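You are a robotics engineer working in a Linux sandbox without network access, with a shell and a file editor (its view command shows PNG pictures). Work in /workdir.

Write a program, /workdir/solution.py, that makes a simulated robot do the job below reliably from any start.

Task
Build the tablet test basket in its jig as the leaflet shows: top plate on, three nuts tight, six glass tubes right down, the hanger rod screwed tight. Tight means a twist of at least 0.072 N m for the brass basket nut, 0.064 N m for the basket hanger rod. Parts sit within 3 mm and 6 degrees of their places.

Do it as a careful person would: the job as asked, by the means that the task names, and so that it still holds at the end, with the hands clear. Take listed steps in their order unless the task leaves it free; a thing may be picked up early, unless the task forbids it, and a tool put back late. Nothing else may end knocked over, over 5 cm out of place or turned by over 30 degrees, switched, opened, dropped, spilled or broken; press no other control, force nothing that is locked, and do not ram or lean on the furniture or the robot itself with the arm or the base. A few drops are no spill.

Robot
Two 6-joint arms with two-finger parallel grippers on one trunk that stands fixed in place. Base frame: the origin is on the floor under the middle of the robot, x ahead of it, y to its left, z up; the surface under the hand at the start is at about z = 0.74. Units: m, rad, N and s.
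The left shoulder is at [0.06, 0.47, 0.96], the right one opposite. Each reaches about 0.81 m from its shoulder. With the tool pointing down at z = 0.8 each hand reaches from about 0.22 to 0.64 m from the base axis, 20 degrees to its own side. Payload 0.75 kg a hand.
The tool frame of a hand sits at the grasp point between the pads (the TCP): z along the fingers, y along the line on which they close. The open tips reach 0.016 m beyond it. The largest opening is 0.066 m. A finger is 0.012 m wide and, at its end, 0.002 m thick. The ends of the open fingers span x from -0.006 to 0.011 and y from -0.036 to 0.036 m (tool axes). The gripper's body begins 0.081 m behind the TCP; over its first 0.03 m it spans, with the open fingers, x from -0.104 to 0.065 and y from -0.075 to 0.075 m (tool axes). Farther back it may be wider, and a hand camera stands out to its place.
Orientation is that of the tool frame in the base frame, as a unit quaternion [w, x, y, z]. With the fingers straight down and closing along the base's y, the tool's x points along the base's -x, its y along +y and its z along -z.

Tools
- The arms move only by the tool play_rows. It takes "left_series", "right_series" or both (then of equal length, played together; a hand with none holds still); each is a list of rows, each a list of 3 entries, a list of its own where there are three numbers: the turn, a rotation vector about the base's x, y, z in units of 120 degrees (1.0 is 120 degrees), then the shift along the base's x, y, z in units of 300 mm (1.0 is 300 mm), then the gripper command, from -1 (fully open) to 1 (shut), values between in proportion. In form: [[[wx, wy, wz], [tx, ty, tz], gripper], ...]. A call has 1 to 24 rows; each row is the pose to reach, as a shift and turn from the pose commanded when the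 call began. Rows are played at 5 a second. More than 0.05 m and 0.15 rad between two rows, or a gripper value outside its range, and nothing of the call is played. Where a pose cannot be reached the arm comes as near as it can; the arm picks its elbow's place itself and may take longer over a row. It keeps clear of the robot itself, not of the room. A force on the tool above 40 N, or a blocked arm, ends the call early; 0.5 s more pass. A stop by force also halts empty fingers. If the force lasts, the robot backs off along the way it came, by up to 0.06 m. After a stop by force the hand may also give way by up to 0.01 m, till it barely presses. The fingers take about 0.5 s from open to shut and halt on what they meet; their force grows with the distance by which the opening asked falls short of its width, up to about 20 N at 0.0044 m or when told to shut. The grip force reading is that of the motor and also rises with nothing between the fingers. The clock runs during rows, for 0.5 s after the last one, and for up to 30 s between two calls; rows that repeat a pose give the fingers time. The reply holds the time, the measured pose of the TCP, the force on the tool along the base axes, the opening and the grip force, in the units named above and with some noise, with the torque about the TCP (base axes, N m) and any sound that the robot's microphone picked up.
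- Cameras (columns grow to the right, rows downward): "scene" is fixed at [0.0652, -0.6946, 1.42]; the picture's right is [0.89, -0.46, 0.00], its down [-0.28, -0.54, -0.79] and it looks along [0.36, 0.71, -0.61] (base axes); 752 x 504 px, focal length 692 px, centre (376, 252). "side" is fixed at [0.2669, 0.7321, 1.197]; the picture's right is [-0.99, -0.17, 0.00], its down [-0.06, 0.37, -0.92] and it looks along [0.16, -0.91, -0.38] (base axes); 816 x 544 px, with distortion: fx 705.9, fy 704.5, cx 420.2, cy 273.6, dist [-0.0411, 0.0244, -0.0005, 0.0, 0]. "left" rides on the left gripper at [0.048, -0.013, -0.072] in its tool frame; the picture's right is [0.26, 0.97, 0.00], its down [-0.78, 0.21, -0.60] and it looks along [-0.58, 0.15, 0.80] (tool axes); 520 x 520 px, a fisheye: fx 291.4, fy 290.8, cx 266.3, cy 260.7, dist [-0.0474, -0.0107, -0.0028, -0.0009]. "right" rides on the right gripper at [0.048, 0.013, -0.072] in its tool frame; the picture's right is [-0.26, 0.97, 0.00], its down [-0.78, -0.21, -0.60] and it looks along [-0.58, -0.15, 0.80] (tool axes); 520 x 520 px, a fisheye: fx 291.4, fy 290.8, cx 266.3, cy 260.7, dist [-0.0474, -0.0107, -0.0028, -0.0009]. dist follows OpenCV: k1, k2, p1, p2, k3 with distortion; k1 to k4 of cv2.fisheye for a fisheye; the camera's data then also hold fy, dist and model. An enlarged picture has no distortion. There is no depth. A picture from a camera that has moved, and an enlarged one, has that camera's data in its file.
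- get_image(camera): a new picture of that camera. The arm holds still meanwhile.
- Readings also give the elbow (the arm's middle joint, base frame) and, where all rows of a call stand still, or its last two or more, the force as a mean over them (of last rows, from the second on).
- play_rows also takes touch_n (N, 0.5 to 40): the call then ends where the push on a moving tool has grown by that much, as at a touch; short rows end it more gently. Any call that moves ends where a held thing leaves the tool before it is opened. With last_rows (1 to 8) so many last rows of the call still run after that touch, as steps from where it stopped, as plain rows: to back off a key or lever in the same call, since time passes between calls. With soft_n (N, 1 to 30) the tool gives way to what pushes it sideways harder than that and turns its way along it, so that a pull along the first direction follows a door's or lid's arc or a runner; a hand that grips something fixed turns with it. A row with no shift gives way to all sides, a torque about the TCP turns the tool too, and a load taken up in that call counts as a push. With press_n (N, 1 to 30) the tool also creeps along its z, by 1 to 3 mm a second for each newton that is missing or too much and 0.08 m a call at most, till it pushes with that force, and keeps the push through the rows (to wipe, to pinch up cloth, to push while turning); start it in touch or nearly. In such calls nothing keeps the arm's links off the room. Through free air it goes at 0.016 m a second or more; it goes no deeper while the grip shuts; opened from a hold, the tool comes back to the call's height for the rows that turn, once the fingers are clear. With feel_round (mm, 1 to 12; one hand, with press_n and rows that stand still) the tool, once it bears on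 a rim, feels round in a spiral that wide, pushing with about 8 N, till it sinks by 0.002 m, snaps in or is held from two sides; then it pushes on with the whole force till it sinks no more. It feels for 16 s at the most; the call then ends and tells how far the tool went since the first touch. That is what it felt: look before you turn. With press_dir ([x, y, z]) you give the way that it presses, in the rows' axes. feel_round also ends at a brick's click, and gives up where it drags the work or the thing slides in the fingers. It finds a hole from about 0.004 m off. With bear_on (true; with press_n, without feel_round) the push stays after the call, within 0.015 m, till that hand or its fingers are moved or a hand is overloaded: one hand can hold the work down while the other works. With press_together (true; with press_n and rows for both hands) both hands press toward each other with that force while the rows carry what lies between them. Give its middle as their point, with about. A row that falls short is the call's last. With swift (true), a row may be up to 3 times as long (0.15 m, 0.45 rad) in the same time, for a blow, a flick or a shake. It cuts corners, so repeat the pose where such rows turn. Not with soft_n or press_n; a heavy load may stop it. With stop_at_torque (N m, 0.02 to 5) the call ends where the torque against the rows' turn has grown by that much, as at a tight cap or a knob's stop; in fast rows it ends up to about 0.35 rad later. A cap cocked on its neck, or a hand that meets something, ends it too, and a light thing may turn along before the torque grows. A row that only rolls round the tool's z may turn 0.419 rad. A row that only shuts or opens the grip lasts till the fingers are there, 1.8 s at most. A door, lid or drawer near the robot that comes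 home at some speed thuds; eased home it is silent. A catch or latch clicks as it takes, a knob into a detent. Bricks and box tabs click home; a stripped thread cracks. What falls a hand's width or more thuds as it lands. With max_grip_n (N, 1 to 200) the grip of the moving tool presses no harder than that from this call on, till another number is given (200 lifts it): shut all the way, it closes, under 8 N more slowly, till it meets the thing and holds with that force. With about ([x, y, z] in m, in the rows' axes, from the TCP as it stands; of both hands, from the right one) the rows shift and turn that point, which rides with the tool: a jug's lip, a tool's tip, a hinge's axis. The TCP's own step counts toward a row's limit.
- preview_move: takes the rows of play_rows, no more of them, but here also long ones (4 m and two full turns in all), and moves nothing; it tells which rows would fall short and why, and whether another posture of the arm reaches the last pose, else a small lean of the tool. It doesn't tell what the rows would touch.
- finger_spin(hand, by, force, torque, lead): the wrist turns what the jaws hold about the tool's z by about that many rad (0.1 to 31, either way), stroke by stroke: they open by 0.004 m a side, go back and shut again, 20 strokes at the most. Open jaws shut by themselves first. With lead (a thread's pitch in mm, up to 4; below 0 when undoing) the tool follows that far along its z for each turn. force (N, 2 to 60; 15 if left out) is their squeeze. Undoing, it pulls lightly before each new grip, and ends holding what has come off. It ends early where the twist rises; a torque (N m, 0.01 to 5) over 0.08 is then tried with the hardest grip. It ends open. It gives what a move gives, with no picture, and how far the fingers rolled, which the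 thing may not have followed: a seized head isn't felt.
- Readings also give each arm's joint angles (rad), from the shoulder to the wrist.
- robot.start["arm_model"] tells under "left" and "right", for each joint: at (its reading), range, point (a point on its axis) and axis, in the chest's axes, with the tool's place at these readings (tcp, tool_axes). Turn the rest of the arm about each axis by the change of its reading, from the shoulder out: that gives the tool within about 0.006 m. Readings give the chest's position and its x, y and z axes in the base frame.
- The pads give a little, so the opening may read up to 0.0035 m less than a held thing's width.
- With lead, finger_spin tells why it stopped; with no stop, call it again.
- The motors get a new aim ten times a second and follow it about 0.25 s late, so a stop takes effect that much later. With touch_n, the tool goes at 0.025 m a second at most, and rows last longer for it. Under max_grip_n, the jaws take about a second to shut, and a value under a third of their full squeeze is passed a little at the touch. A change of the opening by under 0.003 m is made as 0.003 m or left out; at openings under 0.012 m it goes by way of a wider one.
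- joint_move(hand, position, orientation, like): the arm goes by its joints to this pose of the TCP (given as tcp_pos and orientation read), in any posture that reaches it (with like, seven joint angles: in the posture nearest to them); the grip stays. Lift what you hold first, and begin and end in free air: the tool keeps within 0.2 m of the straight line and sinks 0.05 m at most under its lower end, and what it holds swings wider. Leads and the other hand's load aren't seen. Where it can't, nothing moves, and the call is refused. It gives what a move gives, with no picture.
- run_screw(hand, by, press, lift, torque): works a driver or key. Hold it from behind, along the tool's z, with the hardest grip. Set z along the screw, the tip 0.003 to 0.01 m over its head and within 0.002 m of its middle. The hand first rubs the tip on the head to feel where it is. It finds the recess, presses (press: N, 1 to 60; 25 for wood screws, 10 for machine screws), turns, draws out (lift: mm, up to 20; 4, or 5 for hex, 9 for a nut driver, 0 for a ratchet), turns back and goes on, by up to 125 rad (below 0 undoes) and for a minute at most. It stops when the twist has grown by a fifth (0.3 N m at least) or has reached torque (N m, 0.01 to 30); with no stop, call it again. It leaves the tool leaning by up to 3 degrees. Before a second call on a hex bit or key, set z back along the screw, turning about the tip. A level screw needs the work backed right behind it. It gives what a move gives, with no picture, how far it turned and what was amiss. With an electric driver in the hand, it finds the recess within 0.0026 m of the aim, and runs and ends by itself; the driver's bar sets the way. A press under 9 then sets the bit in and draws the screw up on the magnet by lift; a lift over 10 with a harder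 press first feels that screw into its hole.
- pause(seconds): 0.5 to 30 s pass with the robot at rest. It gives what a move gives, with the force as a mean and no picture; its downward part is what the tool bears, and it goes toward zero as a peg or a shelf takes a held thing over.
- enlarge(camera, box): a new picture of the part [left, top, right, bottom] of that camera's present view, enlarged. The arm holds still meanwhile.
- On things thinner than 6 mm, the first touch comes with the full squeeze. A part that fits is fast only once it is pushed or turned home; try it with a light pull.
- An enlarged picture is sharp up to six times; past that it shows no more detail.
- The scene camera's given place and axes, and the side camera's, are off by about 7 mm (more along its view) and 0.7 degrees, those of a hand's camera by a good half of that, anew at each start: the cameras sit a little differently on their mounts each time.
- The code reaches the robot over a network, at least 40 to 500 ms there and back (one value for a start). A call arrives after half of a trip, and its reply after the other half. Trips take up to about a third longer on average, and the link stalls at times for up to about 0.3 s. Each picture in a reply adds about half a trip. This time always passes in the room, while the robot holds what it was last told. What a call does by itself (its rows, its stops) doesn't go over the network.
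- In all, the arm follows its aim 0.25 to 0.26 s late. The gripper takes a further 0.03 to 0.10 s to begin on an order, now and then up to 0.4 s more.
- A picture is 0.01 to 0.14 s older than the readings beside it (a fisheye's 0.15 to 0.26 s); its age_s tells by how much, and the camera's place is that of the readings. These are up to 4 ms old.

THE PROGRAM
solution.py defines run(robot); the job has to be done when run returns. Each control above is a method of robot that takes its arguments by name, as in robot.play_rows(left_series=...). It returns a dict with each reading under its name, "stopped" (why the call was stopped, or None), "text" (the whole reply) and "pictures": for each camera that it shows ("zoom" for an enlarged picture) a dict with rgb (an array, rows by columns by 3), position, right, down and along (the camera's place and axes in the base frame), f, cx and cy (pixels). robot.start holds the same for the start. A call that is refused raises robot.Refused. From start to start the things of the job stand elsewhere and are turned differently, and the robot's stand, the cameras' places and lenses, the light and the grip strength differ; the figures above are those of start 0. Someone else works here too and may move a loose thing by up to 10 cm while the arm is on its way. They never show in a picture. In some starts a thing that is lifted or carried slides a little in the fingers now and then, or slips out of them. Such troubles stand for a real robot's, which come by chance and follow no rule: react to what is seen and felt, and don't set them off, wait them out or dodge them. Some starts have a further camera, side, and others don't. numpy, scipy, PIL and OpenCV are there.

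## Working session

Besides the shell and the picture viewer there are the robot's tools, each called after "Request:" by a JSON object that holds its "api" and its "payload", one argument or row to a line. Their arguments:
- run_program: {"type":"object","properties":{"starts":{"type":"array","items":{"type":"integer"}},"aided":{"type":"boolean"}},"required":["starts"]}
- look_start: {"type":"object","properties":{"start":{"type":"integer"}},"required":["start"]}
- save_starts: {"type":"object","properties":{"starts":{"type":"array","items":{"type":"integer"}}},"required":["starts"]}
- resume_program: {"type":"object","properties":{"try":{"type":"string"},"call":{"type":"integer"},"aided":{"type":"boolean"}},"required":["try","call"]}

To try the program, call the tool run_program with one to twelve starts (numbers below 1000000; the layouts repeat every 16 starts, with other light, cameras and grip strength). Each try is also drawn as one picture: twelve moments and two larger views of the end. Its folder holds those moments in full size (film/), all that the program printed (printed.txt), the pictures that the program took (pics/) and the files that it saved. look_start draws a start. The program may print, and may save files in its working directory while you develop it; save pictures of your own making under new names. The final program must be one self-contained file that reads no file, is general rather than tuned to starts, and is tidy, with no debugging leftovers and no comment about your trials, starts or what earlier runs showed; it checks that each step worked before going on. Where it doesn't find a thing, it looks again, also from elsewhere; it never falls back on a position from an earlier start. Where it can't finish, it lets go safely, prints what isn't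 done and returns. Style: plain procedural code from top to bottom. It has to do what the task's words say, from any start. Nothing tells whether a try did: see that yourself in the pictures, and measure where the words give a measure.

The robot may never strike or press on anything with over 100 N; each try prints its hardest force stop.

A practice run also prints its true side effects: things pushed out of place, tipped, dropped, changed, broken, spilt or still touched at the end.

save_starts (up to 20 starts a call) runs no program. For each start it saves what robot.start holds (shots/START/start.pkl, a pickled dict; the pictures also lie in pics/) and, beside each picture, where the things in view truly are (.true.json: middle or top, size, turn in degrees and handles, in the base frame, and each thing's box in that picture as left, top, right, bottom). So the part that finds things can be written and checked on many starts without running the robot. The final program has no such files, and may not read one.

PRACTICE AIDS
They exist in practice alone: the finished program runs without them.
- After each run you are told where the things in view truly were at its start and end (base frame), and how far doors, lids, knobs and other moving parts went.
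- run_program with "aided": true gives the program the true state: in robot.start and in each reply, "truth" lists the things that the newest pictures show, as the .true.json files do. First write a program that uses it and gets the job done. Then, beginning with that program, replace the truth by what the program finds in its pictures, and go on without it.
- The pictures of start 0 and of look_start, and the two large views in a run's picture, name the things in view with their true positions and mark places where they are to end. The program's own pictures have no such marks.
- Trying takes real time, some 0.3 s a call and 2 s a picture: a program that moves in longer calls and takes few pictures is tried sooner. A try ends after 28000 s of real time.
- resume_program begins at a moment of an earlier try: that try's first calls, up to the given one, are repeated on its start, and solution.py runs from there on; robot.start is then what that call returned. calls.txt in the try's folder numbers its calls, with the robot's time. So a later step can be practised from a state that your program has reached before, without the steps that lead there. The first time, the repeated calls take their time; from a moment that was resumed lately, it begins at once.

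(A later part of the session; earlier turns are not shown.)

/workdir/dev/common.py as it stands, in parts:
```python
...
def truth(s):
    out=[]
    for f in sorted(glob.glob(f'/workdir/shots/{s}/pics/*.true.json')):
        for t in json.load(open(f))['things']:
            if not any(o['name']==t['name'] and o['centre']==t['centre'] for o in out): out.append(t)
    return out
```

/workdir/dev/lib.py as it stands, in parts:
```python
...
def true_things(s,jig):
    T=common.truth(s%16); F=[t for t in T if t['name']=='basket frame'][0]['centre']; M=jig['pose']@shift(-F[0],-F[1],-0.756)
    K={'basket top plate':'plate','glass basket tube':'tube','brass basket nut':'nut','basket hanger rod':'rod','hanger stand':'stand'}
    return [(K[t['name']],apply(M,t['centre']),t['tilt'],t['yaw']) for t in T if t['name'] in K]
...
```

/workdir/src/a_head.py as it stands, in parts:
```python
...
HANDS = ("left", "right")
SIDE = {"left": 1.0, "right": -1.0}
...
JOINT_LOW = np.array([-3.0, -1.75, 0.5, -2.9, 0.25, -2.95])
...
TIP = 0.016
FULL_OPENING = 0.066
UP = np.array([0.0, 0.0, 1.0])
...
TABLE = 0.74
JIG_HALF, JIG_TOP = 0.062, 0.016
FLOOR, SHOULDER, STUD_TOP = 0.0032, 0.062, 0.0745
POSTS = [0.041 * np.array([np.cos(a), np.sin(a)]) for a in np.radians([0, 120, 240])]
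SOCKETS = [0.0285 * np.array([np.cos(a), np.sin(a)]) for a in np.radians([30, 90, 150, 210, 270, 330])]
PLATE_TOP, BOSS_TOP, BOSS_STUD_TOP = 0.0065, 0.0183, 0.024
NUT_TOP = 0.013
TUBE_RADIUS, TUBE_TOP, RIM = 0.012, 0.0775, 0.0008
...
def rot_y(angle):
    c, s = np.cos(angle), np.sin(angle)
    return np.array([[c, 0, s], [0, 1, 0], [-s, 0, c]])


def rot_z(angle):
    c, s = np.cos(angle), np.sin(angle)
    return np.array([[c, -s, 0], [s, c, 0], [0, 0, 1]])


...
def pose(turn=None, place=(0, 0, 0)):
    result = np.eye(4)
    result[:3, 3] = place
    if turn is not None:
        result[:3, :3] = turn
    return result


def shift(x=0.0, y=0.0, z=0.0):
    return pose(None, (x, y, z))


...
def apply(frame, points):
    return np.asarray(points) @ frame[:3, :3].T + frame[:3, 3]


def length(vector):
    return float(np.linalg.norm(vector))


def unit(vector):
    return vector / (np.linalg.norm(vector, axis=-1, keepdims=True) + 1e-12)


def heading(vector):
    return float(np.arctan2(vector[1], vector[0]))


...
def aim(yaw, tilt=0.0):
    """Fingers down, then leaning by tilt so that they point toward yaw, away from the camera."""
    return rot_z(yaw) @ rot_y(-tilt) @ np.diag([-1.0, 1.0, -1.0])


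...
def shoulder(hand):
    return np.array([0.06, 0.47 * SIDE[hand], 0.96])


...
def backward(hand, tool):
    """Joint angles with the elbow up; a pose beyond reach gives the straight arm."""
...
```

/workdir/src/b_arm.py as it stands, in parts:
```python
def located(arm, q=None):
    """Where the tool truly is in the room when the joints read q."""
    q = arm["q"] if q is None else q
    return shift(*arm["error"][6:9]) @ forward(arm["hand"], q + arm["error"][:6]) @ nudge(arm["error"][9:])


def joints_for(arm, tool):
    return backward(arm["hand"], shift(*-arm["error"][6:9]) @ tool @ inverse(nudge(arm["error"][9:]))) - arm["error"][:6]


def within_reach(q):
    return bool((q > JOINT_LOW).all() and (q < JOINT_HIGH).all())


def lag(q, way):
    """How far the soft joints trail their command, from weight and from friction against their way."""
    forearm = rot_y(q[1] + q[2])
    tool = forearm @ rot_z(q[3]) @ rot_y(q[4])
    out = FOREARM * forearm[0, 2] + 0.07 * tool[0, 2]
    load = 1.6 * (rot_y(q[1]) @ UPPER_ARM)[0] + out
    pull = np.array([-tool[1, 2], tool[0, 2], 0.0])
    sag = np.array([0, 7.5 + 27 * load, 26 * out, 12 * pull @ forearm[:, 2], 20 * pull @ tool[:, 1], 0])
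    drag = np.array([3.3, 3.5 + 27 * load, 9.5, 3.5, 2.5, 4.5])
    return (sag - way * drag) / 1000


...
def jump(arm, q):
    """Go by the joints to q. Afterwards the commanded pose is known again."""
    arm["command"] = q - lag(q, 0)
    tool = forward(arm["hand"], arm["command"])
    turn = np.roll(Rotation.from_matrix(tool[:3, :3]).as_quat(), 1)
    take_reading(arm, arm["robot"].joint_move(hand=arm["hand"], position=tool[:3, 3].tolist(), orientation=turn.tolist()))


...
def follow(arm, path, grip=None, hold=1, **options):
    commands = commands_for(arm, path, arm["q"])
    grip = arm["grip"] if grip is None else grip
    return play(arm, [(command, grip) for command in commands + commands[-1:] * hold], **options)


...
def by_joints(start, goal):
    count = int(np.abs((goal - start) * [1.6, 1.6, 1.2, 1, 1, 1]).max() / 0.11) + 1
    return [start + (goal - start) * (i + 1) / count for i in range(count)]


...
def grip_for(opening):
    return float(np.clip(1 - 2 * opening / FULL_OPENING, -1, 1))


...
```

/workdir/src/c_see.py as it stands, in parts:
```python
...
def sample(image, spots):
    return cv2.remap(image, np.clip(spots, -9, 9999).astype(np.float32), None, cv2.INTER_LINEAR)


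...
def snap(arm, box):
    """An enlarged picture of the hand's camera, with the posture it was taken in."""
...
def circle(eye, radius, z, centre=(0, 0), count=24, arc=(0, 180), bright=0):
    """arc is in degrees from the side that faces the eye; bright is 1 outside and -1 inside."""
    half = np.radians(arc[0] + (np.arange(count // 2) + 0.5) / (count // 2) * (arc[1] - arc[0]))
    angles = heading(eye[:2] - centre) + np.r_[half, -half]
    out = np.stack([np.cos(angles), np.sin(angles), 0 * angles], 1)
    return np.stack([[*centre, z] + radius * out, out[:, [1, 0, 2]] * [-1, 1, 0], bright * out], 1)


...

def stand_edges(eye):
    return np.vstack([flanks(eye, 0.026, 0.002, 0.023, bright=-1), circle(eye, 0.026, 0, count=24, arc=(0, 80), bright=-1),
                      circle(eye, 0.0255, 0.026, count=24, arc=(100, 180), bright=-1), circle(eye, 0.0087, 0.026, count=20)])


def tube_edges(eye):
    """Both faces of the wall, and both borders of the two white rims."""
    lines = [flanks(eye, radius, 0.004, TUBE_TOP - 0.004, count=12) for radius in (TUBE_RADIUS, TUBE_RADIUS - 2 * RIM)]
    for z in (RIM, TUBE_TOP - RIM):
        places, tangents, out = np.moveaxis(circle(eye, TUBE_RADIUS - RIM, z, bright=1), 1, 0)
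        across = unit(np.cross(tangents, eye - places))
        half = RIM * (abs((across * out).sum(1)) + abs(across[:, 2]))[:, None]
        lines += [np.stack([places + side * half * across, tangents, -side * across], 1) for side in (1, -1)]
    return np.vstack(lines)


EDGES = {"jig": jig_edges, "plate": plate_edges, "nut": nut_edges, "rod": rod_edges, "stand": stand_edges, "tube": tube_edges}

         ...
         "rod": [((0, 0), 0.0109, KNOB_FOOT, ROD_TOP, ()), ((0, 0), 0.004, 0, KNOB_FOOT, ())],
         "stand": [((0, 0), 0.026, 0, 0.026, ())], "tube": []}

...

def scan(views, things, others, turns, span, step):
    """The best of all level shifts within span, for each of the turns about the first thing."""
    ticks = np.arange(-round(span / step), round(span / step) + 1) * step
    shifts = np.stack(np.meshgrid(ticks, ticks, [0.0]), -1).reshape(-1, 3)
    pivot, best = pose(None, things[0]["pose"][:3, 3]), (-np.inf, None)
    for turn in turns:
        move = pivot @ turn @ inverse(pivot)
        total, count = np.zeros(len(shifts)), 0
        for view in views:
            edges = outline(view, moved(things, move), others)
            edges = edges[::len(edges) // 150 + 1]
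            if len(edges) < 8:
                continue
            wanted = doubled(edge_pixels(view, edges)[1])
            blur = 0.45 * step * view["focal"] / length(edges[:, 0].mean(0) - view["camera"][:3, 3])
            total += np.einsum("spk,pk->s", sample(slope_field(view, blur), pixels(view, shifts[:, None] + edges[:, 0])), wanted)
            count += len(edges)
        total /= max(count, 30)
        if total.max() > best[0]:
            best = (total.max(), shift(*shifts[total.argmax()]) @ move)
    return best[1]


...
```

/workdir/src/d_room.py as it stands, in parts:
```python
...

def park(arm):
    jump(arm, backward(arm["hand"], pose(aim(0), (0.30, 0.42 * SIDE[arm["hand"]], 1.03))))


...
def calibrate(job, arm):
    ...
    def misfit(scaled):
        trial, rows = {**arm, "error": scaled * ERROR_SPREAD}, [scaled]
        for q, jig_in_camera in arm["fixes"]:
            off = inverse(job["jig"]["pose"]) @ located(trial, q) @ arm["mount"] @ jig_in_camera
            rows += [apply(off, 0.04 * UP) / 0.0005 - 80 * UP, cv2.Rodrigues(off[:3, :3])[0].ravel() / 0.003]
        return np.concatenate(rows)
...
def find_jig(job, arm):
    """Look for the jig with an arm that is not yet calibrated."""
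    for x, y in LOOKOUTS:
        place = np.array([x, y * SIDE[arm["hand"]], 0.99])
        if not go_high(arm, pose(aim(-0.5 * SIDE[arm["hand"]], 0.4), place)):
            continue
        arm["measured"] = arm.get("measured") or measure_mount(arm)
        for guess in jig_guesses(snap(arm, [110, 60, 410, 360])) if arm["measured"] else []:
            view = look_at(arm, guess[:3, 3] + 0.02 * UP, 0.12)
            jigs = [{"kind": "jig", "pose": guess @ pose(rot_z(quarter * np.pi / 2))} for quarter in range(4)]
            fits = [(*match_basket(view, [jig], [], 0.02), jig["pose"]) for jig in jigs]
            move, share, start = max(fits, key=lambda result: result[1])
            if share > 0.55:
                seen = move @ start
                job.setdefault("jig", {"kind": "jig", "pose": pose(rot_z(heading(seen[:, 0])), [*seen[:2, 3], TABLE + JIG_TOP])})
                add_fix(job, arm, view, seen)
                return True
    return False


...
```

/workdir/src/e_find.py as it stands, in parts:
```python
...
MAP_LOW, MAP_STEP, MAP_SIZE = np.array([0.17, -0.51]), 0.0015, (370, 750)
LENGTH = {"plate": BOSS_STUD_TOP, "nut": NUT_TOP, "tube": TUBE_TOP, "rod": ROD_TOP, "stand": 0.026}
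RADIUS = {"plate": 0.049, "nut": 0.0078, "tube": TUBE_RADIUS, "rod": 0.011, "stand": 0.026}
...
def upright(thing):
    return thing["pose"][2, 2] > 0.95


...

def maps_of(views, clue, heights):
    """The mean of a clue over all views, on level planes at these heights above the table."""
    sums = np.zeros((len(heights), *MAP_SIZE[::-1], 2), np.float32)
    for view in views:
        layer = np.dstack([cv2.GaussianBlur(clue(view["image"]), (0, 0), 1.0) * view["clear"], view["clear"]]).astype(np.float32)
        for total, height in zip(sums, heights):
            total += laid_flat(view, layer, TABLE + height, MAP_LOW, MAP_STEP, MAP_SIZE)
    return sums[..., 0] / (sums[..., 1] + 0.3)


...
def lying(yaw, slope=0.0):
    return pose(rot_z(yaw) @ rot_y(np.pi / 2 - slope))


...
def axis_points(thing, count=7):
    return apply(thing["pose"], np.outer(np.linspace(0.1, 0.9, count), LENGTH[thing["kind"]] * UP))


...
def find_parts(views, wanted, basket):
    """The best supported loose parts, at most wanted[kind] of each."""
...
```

```bash
cd /workdir/src; python3 - <<'E'
s=open('b_arm.py').read()
s=s.replace("20 * pull @ tool[:, 1]","16 * pull @ tool[:, 1]").replace("[3.3, 3.5 + 27 * load, 9.5, 3.5, 2.5, 4.5]","[2.7, 3.5 + 27 * load, 9, 2.3, 2.5, 3.2]")
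open('b_arm.py','w').write(s)
s=open('c_see.py').read()
s=s.replace('''def scan(views, things, others, turns, span, step):
    """The best of all level shifts within span, for each of the turns about the first thing."""
''','''def scan(views, things, others, turns, span, step, pivot=None):
    """The best move among the turns about the pivot, each with all shifts within span along its x and y."""
    pivot, best = pose(None, things[0]["pose"][:3, 3]) if pivot is None else pivot, (-np.inf, None)
''').replace('''    shifts = np.stack(np.meshgrid(ticks, ticks, [0.0]), -1).reshape(-1, 3)
    pivot, best = pose(None, things[0]["pose"][:3, 3]), (-np.inf, None)
''','''    shifts = np.stack(np.meshgrid(ticks, ticks), -1).reshape(-1, 2) @ pivot[:3, :2].T
''')
a=s.index('def stand_edges'); b=s.index('def tube_edges'); s=s[:a]+s[b:]
s=s.replace(' "stand": stand_edges,','').replace('"stand": [((0, 0), 0.026, 0, 0.026, ())], ','')
open('c_see.py','w').write(s)
s=open('e_find.py').read()
s=s.replace(', "stand": 0.026','')
s=s.replace('''def maps_of(''','''def not_table(image):
    red, green, blue = np.moveaxis(image, 2, 0)
    return np.clip(2.5 - (2 * green - red - blue) / (green + 0.05) / 0.06, 0, 1)


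def maps_of(''')
s+='''

def free_table(views, things):
    """For each cell of the map, how far it is to anything low that isn't one of the parts."""
    free = (maps_of(views, lambda image: 1 - not_table(image), [0.008])[0] > 0.4).astype(np.uint8)
    for thing in things:
        if thing["kind"] in ("plate", "nut") or not upright(thing):
            for point in axis_points(thing):
                centre = np.round((point[:2] - MAP_LOW) / MAP_STEP).astype(int).tolist()
                cv2.circle(free, centre, int((RADIUS[thing["kind"]] + 0.005 * upright(thing)) / MAP_STEP), 1, -1)
    return cv2.distanceTransform(cv2.morphologyEx(free, cv2.MORPH_CLOSE, np.ones((5, 5))), cv2.DIST_L2, 5) * MAP_STEP
'''
open('e_find.py','w').write(s)
s=open('d_room.py').read()
s=s.replace('job["jig"]','job["basket"][0]').replace('''job.setdefault("jig", {"kind": "jig", "pose": pose(rot_z(heading(seen[:, 0])), [*seen[:2, 3], TABLE + JIG_TOP])})''','''if not job["basket"]:
                    job["basket"].append({"kind": "jig", "pose": pose(rot_z(heading(seen[:, 0])), [*seen[:2, 3], TABLE + JIG_TOP])})''')
s=s.replace('''def park(arm):
    jump(arm, backward(arm["hand"], pose(aim(0), (0.30, 0.42 * SIDE[arm["hand"]], 1.03))))
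''','''def resting_place(arm):
    return pose(aim(0), (0.30, 0.42 * SIDE[arm["hand"]], 1.03))
''')
open('d_room.py','w').write(s)
E
cat > f_plan.py <<'E'


# ---------------------------------------------------------------- keeping clear

PAD = np.array([0.0035, 0.0, TIP])
CLUTTER_TOP = TABLE + 0.026
PILLARS = {"jig": [((0, 0), 0.049, 0.010)] + [(post, 0.0045, STUD_TOP) for post in POSTS],
           "plate": [((0, 0), 0.049, PLATE_TOP), ((0, 0), 0.007, BOSS_TOP), ((0, 0), 0.0025, BOSS_STUD_TOP)],
           **{kind: [((0, 0), RADIUS[kind], LENGTH[kind])] for kind in ("nut", "tube", "rod")}}


def lattice(xs, ys, zs):
    return np.stack(np.meshgrid(xs, ys, zs), -1).reshape(-1, 3)


def hand_points(opening):
    """Points on the gripper in the tool's frame, and the extra room that each wants."""
    fingers = np.vstack([lattice(np.linspace(-0.0014 - 0.355 * back, 0.0084 + 0.3 * back, 3 + int(back / 0.015)),
                                 side * (opening / 2 + np.array([0.098 * back, 0.002 + 0.45 * back])), [TIP - back])
                         for side in (1, -1) for back in (0, 0.003, 0.006, 0.01, 0.015, 0.022, 0.03, 0.04, 0.055, 0.07)])
    across = np.linspace(-0.03, 0.03, 5)
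    body = np.vstack([lattice([-0.035, -0.012, 0.012, 0.035], np.linspace(-0.075, 0.075, 9), [-0.081]),
                      lattice([0.045, 0.066], across, [-0.07]), lattice([0.068], across, [-0.095]),
                      lattice(np.linspace(-0.11, -0.05, 4), across, [-0.095])])
    return np.vstack([fingers, body]), np.r_[0.08 * (TIP - fingers[:, 2]), np.full(len(body), 0.006)]


def part_points(thing):
    angles, radius = np.radians(np.arange(0, 360, 20)), RADIUS[thing["kind"]]
    ring = np.stack([radius * np.cos(angles), radius * np.sin(angles), 0 * angles], 1)
    heights = [0] if thing["kind"] == "plate" else np.linspace(0, LENGTH[thing["kind"]], 4)
    return apply(thing["pose"], np.vstack([ring + z * UP for z in heights] + [ring / 2]))


def surroundings(job, target, without=None):
    """What stands near: upright cylinders (x, y, radius, top), and the x from which the leaflet may lean away."""
    rows = []
    for thing in job["basket"] + [other for other in job["loose"] if other is not without]:
        radius = RADIUS.get(thing["kind"])
        if upright(thing):
            rows += [[*apply(thing["pose"], [*centre, 0])[:2], size, thing["pose"][2, 3] + top] for centre, size, top in PILLARS[thing["kind"]]]
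        else:
            rows += [[x, y, radius, z + radius] for x, y, z in axis_points(thing)]
    return {"pillars": np.array(rows), "free": job["free"], "leaflet": max(job["basket"][0]["pose"][0, 3] + 0.11, target[0] + 0.03)}


def room_at(free, points):
    return sample(free, ((points[..., :2] - MAP_LOW) / MAP_STEP).reshape(1, -1, 2))[0]


def clearance(around, points, extra=0.0):
    pillars = around["pillars"]
    aside = np.c_[np.linalg.norm(points[:, None, :2] - pillars[:, :2], axis=2) - pillars[:, 2], room_at(around["free"], points)]
    above = points[:, 2:] - np.r_[pillars[:, 3], CLUTTER_TOP]
    gaps = np.where((aside > 0) & (above > 0), np.hypot(aside, above), np.maximum(aside, above)).min(1)
    height = points[:, 2] - TABLE
    return float((np.minimum(gaps, np.minimum(height + 0.004, 0.7 * (height + around["leaflet"] - points[:, 0]))) - extra).min())


def reachable_near(arm, tool):
    """The joints for this pose, or for the nearest one on the way to the shoulder."""
    inward = unit((shoulder(arm["hand"]) - tool[:3, 3]) * [1, 1, 0])
    for back in np.arange(0, 0.15, 0.003):
        q = joints_for(arm, shift(*(back * inward)) @ tool)
        if q[2] > JOINT_LOW[2] - 0.06:
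            break
    return q


def travel(job, arm, goal, opening=None):
    """Go up, across and down to the goal, no higher than the things on the table ask for."""
    start = located(arm)
    around = surroundings(job, np.maximum(start[:3, 3], goal[:3, 3]))
    points, extra = hand_points(max(arm["width"], opening or 0))
    if arm["held"]:
        points = np.vstack([points, part_points(arm["held"])])
        extra = np.pad(extra, (0, len(points) - len(extra)))
    for level in np.arange(min(start[2, 3], goal[2, 3]), 1.06, 0.012):
        ups = [[reachable_near(arm, shift(z=rise) @ end) for rise in np.linspace(0, max(level - end[2, 3], 0), int(max(level - end[2, 3], 0) / 0.025) + 2)]
               for end in (start, goal)]
        across = by_joints(ups[0][-1], ups[1][-1])
        checks = np.linspace(ups[0][-1], ups[1][-1], 3 * len(across))
        if all(clearance(around, apply(located(arm, q), points), extra) > 0.013 for q in checks):
            break
    rise = ups[0][1:] + ups[0][-1:] if level > start[2, 3] else []
    if rise and opening is not None and not follow(arm, rise, hold=0):
        return False
    path = (rise if opening is None else []) + across + (ups[1][::-1] if level > goal[2, 3] else [])
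    return follow(arm, path, None if opening is None else grip_for(opening))


def make_way(job, arm):
    for other in job["arms"]:
        if other is not arm and length(located(other)[:3, 3] - resting_place(other)[:3, 3]) > 0.04:
            travel(job, other, resting_place(other), FULL_OPENING)


def survey(job):
    """Look over the whole table with both hands and list the loose parts afresh."""
    views = []
    for arm in sorted(job["arms"], key=lambda arm: abs(located(arm)[1, 3])):
        make_way(job, arm)
        side = SIDE[arm["hand"]]
        columns = side * np.array([0.08, 0.26, 0.44] if side > 0 else [0.0, 0.16, 0.32]) + job["surveys"] % 3 * 0.03 * side
        for x, tilt, order in ((0.28, 0.0, 1), (0.33, 0.3, -1), (0.45, 0.35, 1)):
            for y in columns[::order]:
                tools = [pose(aim(-yaw * side, tilt + more), (x, y, 1.02)) for yaw, more in ((0.15, 0), (0.6, 0.1), (0.7, 0.3))]
                tools = [tool for tool in tools if within_reach(joints_for(arm, tool))]
                if tools and travel(job, arm, tools[0], FULL_OPENING):
                    views += [snap(arm, [100, 55, 290, 245]), snap(arm, [230, 55, 420, 245])]
    job["surveys"] += 1
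    wanted = {kind: count - len(fitted(job, kind)) for kind, count in NEEDED.items()}
    job["loose"] = find_parts(views, wanted, job["basket"])
    job["free"] = free_table(views, job["loose"])
    return len(job["loose"]) == sum(wanted.values())


# ---------------------------------------------------------------- choosing a grasp

NEEDED = {"plate": 1, "nut": 3, "tube": 6, "rod": 1}
SPINS = np.radians(np.arange(0, 360, 10))
TILTS = np.radians([0, 10, 20, 28, 36, 44, 52, -44, -52])
GRIP_HEIGHT = {"plate": 0.0095, "nut": 0.0045, "tube": TUBE_TOP - 0.011, "rod": 0.078}
GRIP_WIDTH = {"plate": 0.014, "nut": 0.0152, "tube": 0.024, "rod": 0.0218}
LEAD_IN = {"plate": STUD_TOP - SHOULDER, "nut": STUD_TOP - SHOULDER - PLATE_TOP,
           "tube": SHOULDER + PLATE_TOP + NUT_TOP - FLOOR, "rod": BOSS_STUD_TOP - BOSS_TOP}
HOVER = 0.035


def fitted(job, kind):
    return [thing for thing in job["basket"] if thing["kind"] == kind]


def open_seats(job, kind):
    """The poses in the basket that still lack a part of this kind."""
    jig = job["basket"][0]["pose"]
    places = {"plate": [(0, 0, SHOULDER)], "nut": [(*post, SHOULDER + PLATE_TOP) for post in POSTS],
              "tube": [(*socket, FLOOR) for socket in SOCKETS], "rod": [(0, 0, SHOULDER + BOSS_TOP)]}[kind]
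    seats = [jig @ shift(*place) for place in places]
    return [seat for seat in seats if all(length(seat[:2, 3] - thing["pose"][:2, 3]) > 0.01 for thing in fitted(job, kind))]


def hold_on(thing, spin, tilt):
    """The tool's pose when it grips the thing; one that lies is gripped past its axis."""
    turn = aim(spin, tilt)
    deeper = 0 if upright(thing) else 0.5 * RADIUS[thing["kind"]]
    height = GRIP_HEIGHT[thing["kind"]] + 0.003 * abs(np.sin(tilt))
    return thing["pose"] @ pose(turn, height * UP - turn @ (PAD - deeper * UP))


def posture_cost(arm, tool, rise):
    low, high = joints_for(arm, tool), joints_for(arm, shift(z=rise) @ tool)
    if not (within_reach(low) and within_reach(high)):
        return np.inf
    return (max(0.95 - min(low[2], high[2]), 0) / 0.35) ** 2 + (low[5] / 2.5) ** 2 + (low[3] / 2) ** 2


def crowding_cost(gap):
    return np.inf if gap < 0.0005 else (max(0.009 - gap, 0) / 0.004) ** 2


def grasp_costs(job, thing, rise, spare, without=None):
    """The cost of having the hand on the thing, by arm, tilt and spin, with the fingers open by spare."""
    around = surroundings(job, thing["pose"][:3, 3], without)
    points, extra = hand_points(GRIP_WIDTH[thing["kind"]] + spare)
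    costs = np.full((2, len(TILTS), len(SPINS)), np.inf)
    for tilt, spin in np.ndindex(costs.shape[1:]):
        tool = hold_on(thing, SPINS[spin], TILTS[tilt])
        if abs(tool[2, 1]) > 0.1 or tool[2, 2] > -0.55:
            continue
        postures = np.array([posture_cost(arm, tool, rise) for arm in job["arms"]])
        if postures.min() < np.inf:
            costs[:, tilt, spin] = postures + (1 + tool[2, 2]) * 4 + crowding_cost(clearance(around, apply(tool, points), extra))
    return costs


def best_pairing(kind, first, second):
    """The cheapest hold that suits both cost tables: total cost, arm, tilt, first spin, second spin."""
    period = len(SPINS) // 3 if kind == "plate" else 1
    first, second = [costs.reshape(*costs.shape[:2], -1, period) for costs in (first, second)]
    totals = first.min(2) + second.min(2)
    arm, tilt, phase = np.unravel_index(totals.argmin(), totals.shape)
    spins = [SPINS[costs[arm, tilt, :, phase].argmin() * period + phase] for costs in (first, second)]
    return totals.min(), arm, TILTS[tilt], *spins


def resting_spots(job, kind, count=4):
    """Free places on the table that both hands reach."""
    spots = lattice(np.arange(0.25, 0.46, 0.015), np.arange(-0.2, 0.21, 0.015), [TABLE])
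    pillars = surroundings(job, spots[0])["pillars"]
    room = np.minimum(room_at(job["free"], spots), (np.linalg.norm(spots[:, None, :2] - pillars[:, :2], axis=2) - pillars[:, 2]).min(1) - 0.015)
    far = np.maximum(*[np.linalg.norm(spots - shoulder(hand), axis=1) for hand in HANDS])
    chosen = []
    for index in np.argsort(far - 2 * np.minimum(room - RADIUS[kind], 0.04)):
        if len(chosen) < count and room[index] > RADIUS[kind] + 0.012 and all(length(spots[index] - spot) > 0.05 for spot in chosen):
            chosen.append(spots[index])
    return [shift(*spot) for spot in chosen]


def either_end_up(thing):
    if upright(thing) or thing["kind"] != "tube":
        return [thing]
    return [thing, {**thing, "pose": thing["pose"] @ shift(z=TUBE_TOP) @ pose(rot_y(np.pi))}]


def plan_move(job, kind):
    """The next move for a part of this kind: into the basket, or to a place from which that is easier."""
    lead = LEAD_IN[kind] + 0.012
    seats = [(seat, early, grasp_costs(job, {"kind": kind, "pose": shift(z=early) @ seat}, lead - early, 0.004) + early / 0.002)
             for seat in open_seats(job, kind) for early in ((0, 0.003, 0.006) if kind == "tube" else (0,))]
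    awkward = [min(costs.min() for other, _, costs in seats if other is seat) for seat, _, _ in seats]
    seats = [entry for entry, cost in zip(seats, awkward) if cost == max(cost for cost in awkward + [0] if cost < np.inf)]
    sources = [(thing, version, grasp_costs(job, version, HOVER, 0.012, thing))
               for thing in job["loose"] if thing["kind"] == kind for version in either_end_up(thing)]
    plans = []

    def offer(source, goal, costs, more, **details):
        cost, arm, tilt, take, put = best_pairing(kind, source[2], costs)
        plans.append({"cost": cost + more + 2 * source[0].get("failures", 0), "arm": job["arms"][arm], "thing": source[0], "version": source[1],
                      "tilt": tilt, "take": take, "goal": goal @ pose(rot_z(put - take)), **details})

    for source in sources:
        for seat, early, costs in seats if upright(source[0]) else []:
            offer(source, seat, costs, 0, final=True, early=early)
    if min([plan["cost"] for plan in plans] + [np.inf]) > 4:
        for spot in resting_spots(job, kind):
            costs = grasp_costs(job, {"kind": kind, "pose": spot}, HOVER, 0.012)
            onward = min([best_pairing(kind, costs, seat[2])[0] for seat in seats] + [np.inf])
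            for source in sources:
                offer(source, spot, costs, onward + 2.5, final=False)
    plans = [plan for plan in plans if plan["cost"] < np.inf]
    return min(plans, key=lambda plan: plan["cost"]) if plans else None
E
cd ../dev; sed -i "s/job\[\"jig\"\]/job[\"basket\"][0]/" wrap.py; cat > p1.py <<'E'
exec(open('lib.py').read())
# planner check on true layouts
def fake(s):
    jigc=[t for t in common.truth(s) if t['name']=='basket frame'][0]['centre']; jig={'kind':'jig','pose':shift(jigc[0],jigc[1],0.756)}
    loose=[]
    for k,c,tilt,yaw in true_things(s,jig):
        if k=='stand': continue
        if tilt<10: P=pose(rot_z(np.radians(yaw+90)),c)
        else: P=shift(*c)@lying(np.radians({0:-179,2:0,4:0,10:90,14:0,1:72,9:-90}[s] if s in(1,9) else yaw+90),np.radians(90-tilt))
        loose.append({'kind':k,'pose':P@shift(z=-LENGTH[k]/2)})
    free=np.ones(MAP_SIZE[::-1],np.uint8)
    def box(c,hx,hy,yaw): cv2.fillConvexPoly(free,np.round((np.array([c[:2]+rot_z(yaw)[:2,:2]@[a*hx,b*hy] for a,b in((1,1),(1,-1),(-1,-1),(-1,1))])-MAP_LOW)/MAP_STEP).astype(int),0)
    box(np.array(jigc),0.064,0.064,0); box(np.array(jigc),0.012,0.09,0); box(np.array([0.17,0]),0.04,1,0)
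    for t in common.truth(s):
        if 'board' in t['name']: box(np.array(t['centre']),0.08,0.058,np.radians(t['yaw']))
        if 'stand' in t['name']: box(np.array(t['centre']),0.026,0.026,0)
    return {'arms':[{'hand':h,'error':np.zeros(15)} for h in HANDS],'basket':[jig],'loose':loose,'free':cv2.distanceTransform(free,cv2.DIST_L2,5)*MAP_STEP}
if __name__=='__main__':
  for s in map(int,sys.argv[1:]):
    job=fake(s); out=[]; t=time.time()
    for kind,n in NEEDED.items():
        while len(fitted(job,kind))<n:
            p=plan_move(job,kind)
            if p is None: out.append(kind+':NONE'); break
            out.append('%s%s%s t%d c%.0f%s'%(kind[0],'' if p['final'] else '~',p['arm']['hand'][0].upper(),round(np.degrees(p['tilt'])),p['cost'],' e%d'%(p['early']*1e3) if p.get('early') else ''))
            job['loose']=[x for x in job['loose'] if x is not p['thing']]
            job['basket' if p['final'] else 'loose'].append({'kind':kind,'pose':p['goal']})
            if len(out)>25: break
    print(s,'%.0fs'%(time.time()-t),' | '.join(out),flush=True)
E
(python3 p1.py 0 1 2 3 4 5 6 7 & python3 p1.py 8 9 10 11 12 13 14 15; wait) | sort -n
```

```text
0 17s pR t20 c1 | nL t28 c4 | nL t36 c7 | nut:NONE | tL t28 c5 e3 | tR t28 c5 e3 | tL t36 c5 e3 | tR t28 c4 e3 | tR t20 c4 e3 | tube:NONE | rL t28 c1
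1 19s pL t0 c0 | nL t0 c1 | nL t0 c1 | nL t0 c1 | tL t10 c4 e3 | tL t28 c4 e3 | tL t20 c5 e3 | tL t28 c5 e3 | t~R t0 c6 | tL t10 c3 e3 | tube:NONE | rL t0 c0
2 19s pL t0 c0 | nL t0 c1 | nL t0 c1 | nL t0 c1 | tL t10 c4 e3 | tL t28 c4 e3 | tL t10 c3 e3 | tL t28 c5 e3 | t~R t0 c6 | tL t10 c3 e3 | t~R t-52 c13 | tL t0 c5 | rL t0 c0
3 16s pL t0 c0 | nL t10 c2 | nL t0 c1 | nL t0 c2 | tL t10 c4 e3 | tL t28 c4 e3 | tL t10 c4 e3 | tL t10 c5 e3 | tL t28 c5 e3 | t~R t20 c8 | tL t0 c5 | rL t10 c0
4 19s pL t0 c0 | nL t10 c2 | nL t0 c1 | nL t10 c4 | tL t10 c4 e3 | tL t28 c4 e3 | tL t20 c5 e3 | tL t36 c6 e3 | t~R t0 c6 | tL t10 c3 e3 | tube:NONE | rL t10 c0
5 18s pL t0 c0 | nL t0 c1 | nL t0 c1 | nL t0 c1 | tL t10 c4 e3 | tL t28 c5 e3 | tL t28 c5 e3 | tL t36 c7 e3 | t~R t0 c6 | tL t10 c3 e3 | t~R t0 c7 | tL t0 c5 | rL t0 c0
6 15s pL t0 c0 | nL t0 c1 | nL t0 c2 | nL t0 c4 | tL t10 c4 e3 | tL t28 c4 e3 | tL t10 c3 e3 | tL t10 c5 e3 | tL t20 c5 e3 | t~R t36 c9 | tL t10 c5 e3 | rL t0 c0
7 16s pR t20 c1 | nL t28 c4 | nL t20 c2 | n~L t0 c4 | nR t0 c1 | tR t20 c4 e3 | tR t10 c4 | tR t10 c4 e3 | tR t10 c5 e3 | tR t10 c3 e3 | tR t0 c5 | rR t28 c1
8 19s pL t0 c0 | nL t0 c1 | nL t0 c2 | nL t0 c2 | tL t10 c4 e3 | tL t28 c5 e3 | tL t10 c4 e3 | tL t36 c6 e3 | t~R t0 c6 | tL t10 c3 e3 | t~R t0 c7 | tL t0 c5 | rL t0 c0
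9 22s pL t20 c1 | nL t20 c3 | nL t20 c2 | nL t28 c3 | tR t28 c6 e3 | t~R t0 c7 | tL t28 c5 e3 | tR t28 c5 e3 | t~R t0 c7 | tL t28 c4 e3 | t~R t0 c6 | tL t10 c4 e3 | tube:NONE | rL t20 c1
10 21s pL t0 c0 | nL t0 c1 | nL t0 c1 | nL t0 c1 | tL t10 c4 e3 | tL t28 c4 e3 | tL t36 c6 e3 | t~R t0 c7 | tL t10 c5 e3 | t~R t0 c6 | tL t10 c3 e3 | tube:NONE | rL t0 c0
11 18s pL t0 c0 | nL t0 c1 | nL t0 c1 | nL t0 c2 | tL t10 c4 e3 | tL t28 c4 e3 | tL t10 c3 e3 | tL t20 c5 e3 | t~R t0 c6 | tL t10 c3 e3 | t~R t0 c7 | tL t0 c5 | rL t0 c0
12 17s pL t10 c0 | nL t10 c2 | nL t20 c2 | nL t20 c3 | tR t28 c5 e3 | tL t28 c5 e3 | tR t20 c4 e3 | tR t20 c7 e3 | tR t20 c6 e3 | t~R t0 c7 | tL t10 c5 e3 | rL t10 c0
13 14s pR t20 c1 | nL t28 c4 | nL t10 c2 | nL t28 c4 | tL t28 c5 e3 | tR t28 c5 e3 | tL t28 c5 e3 | tR t28 c4 e3 | tR t20 c4 e3 | tR t20 c6 e3 | rL t28 c1
14 19s pL t10 c0 | nL t10 c2 | nL t10 c2 | nL t0 c1 | tL t28 c5 e3 | t~R t0 c8 | tL t20 c5 e3 | tL t36 c6 e3 | tL t36 c6 e3 | t~R t28 c7 | tL t10 c3 e3 | tube:NONE | rL t10 c0
15 20s pL t0 c0 | nL t10 c2 | nL t0 c1 | nL t0 c1 | tL t10 c4 e3 | tL t28 c4 e3 | t~R t0 c6 | tL t10 c4 e3 | tL t44 c7 e6 | t~R t0 c6 | tL t10 c3 e3 | t~R t0 c7 | tL t0 c5 | rL t10 c0
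```

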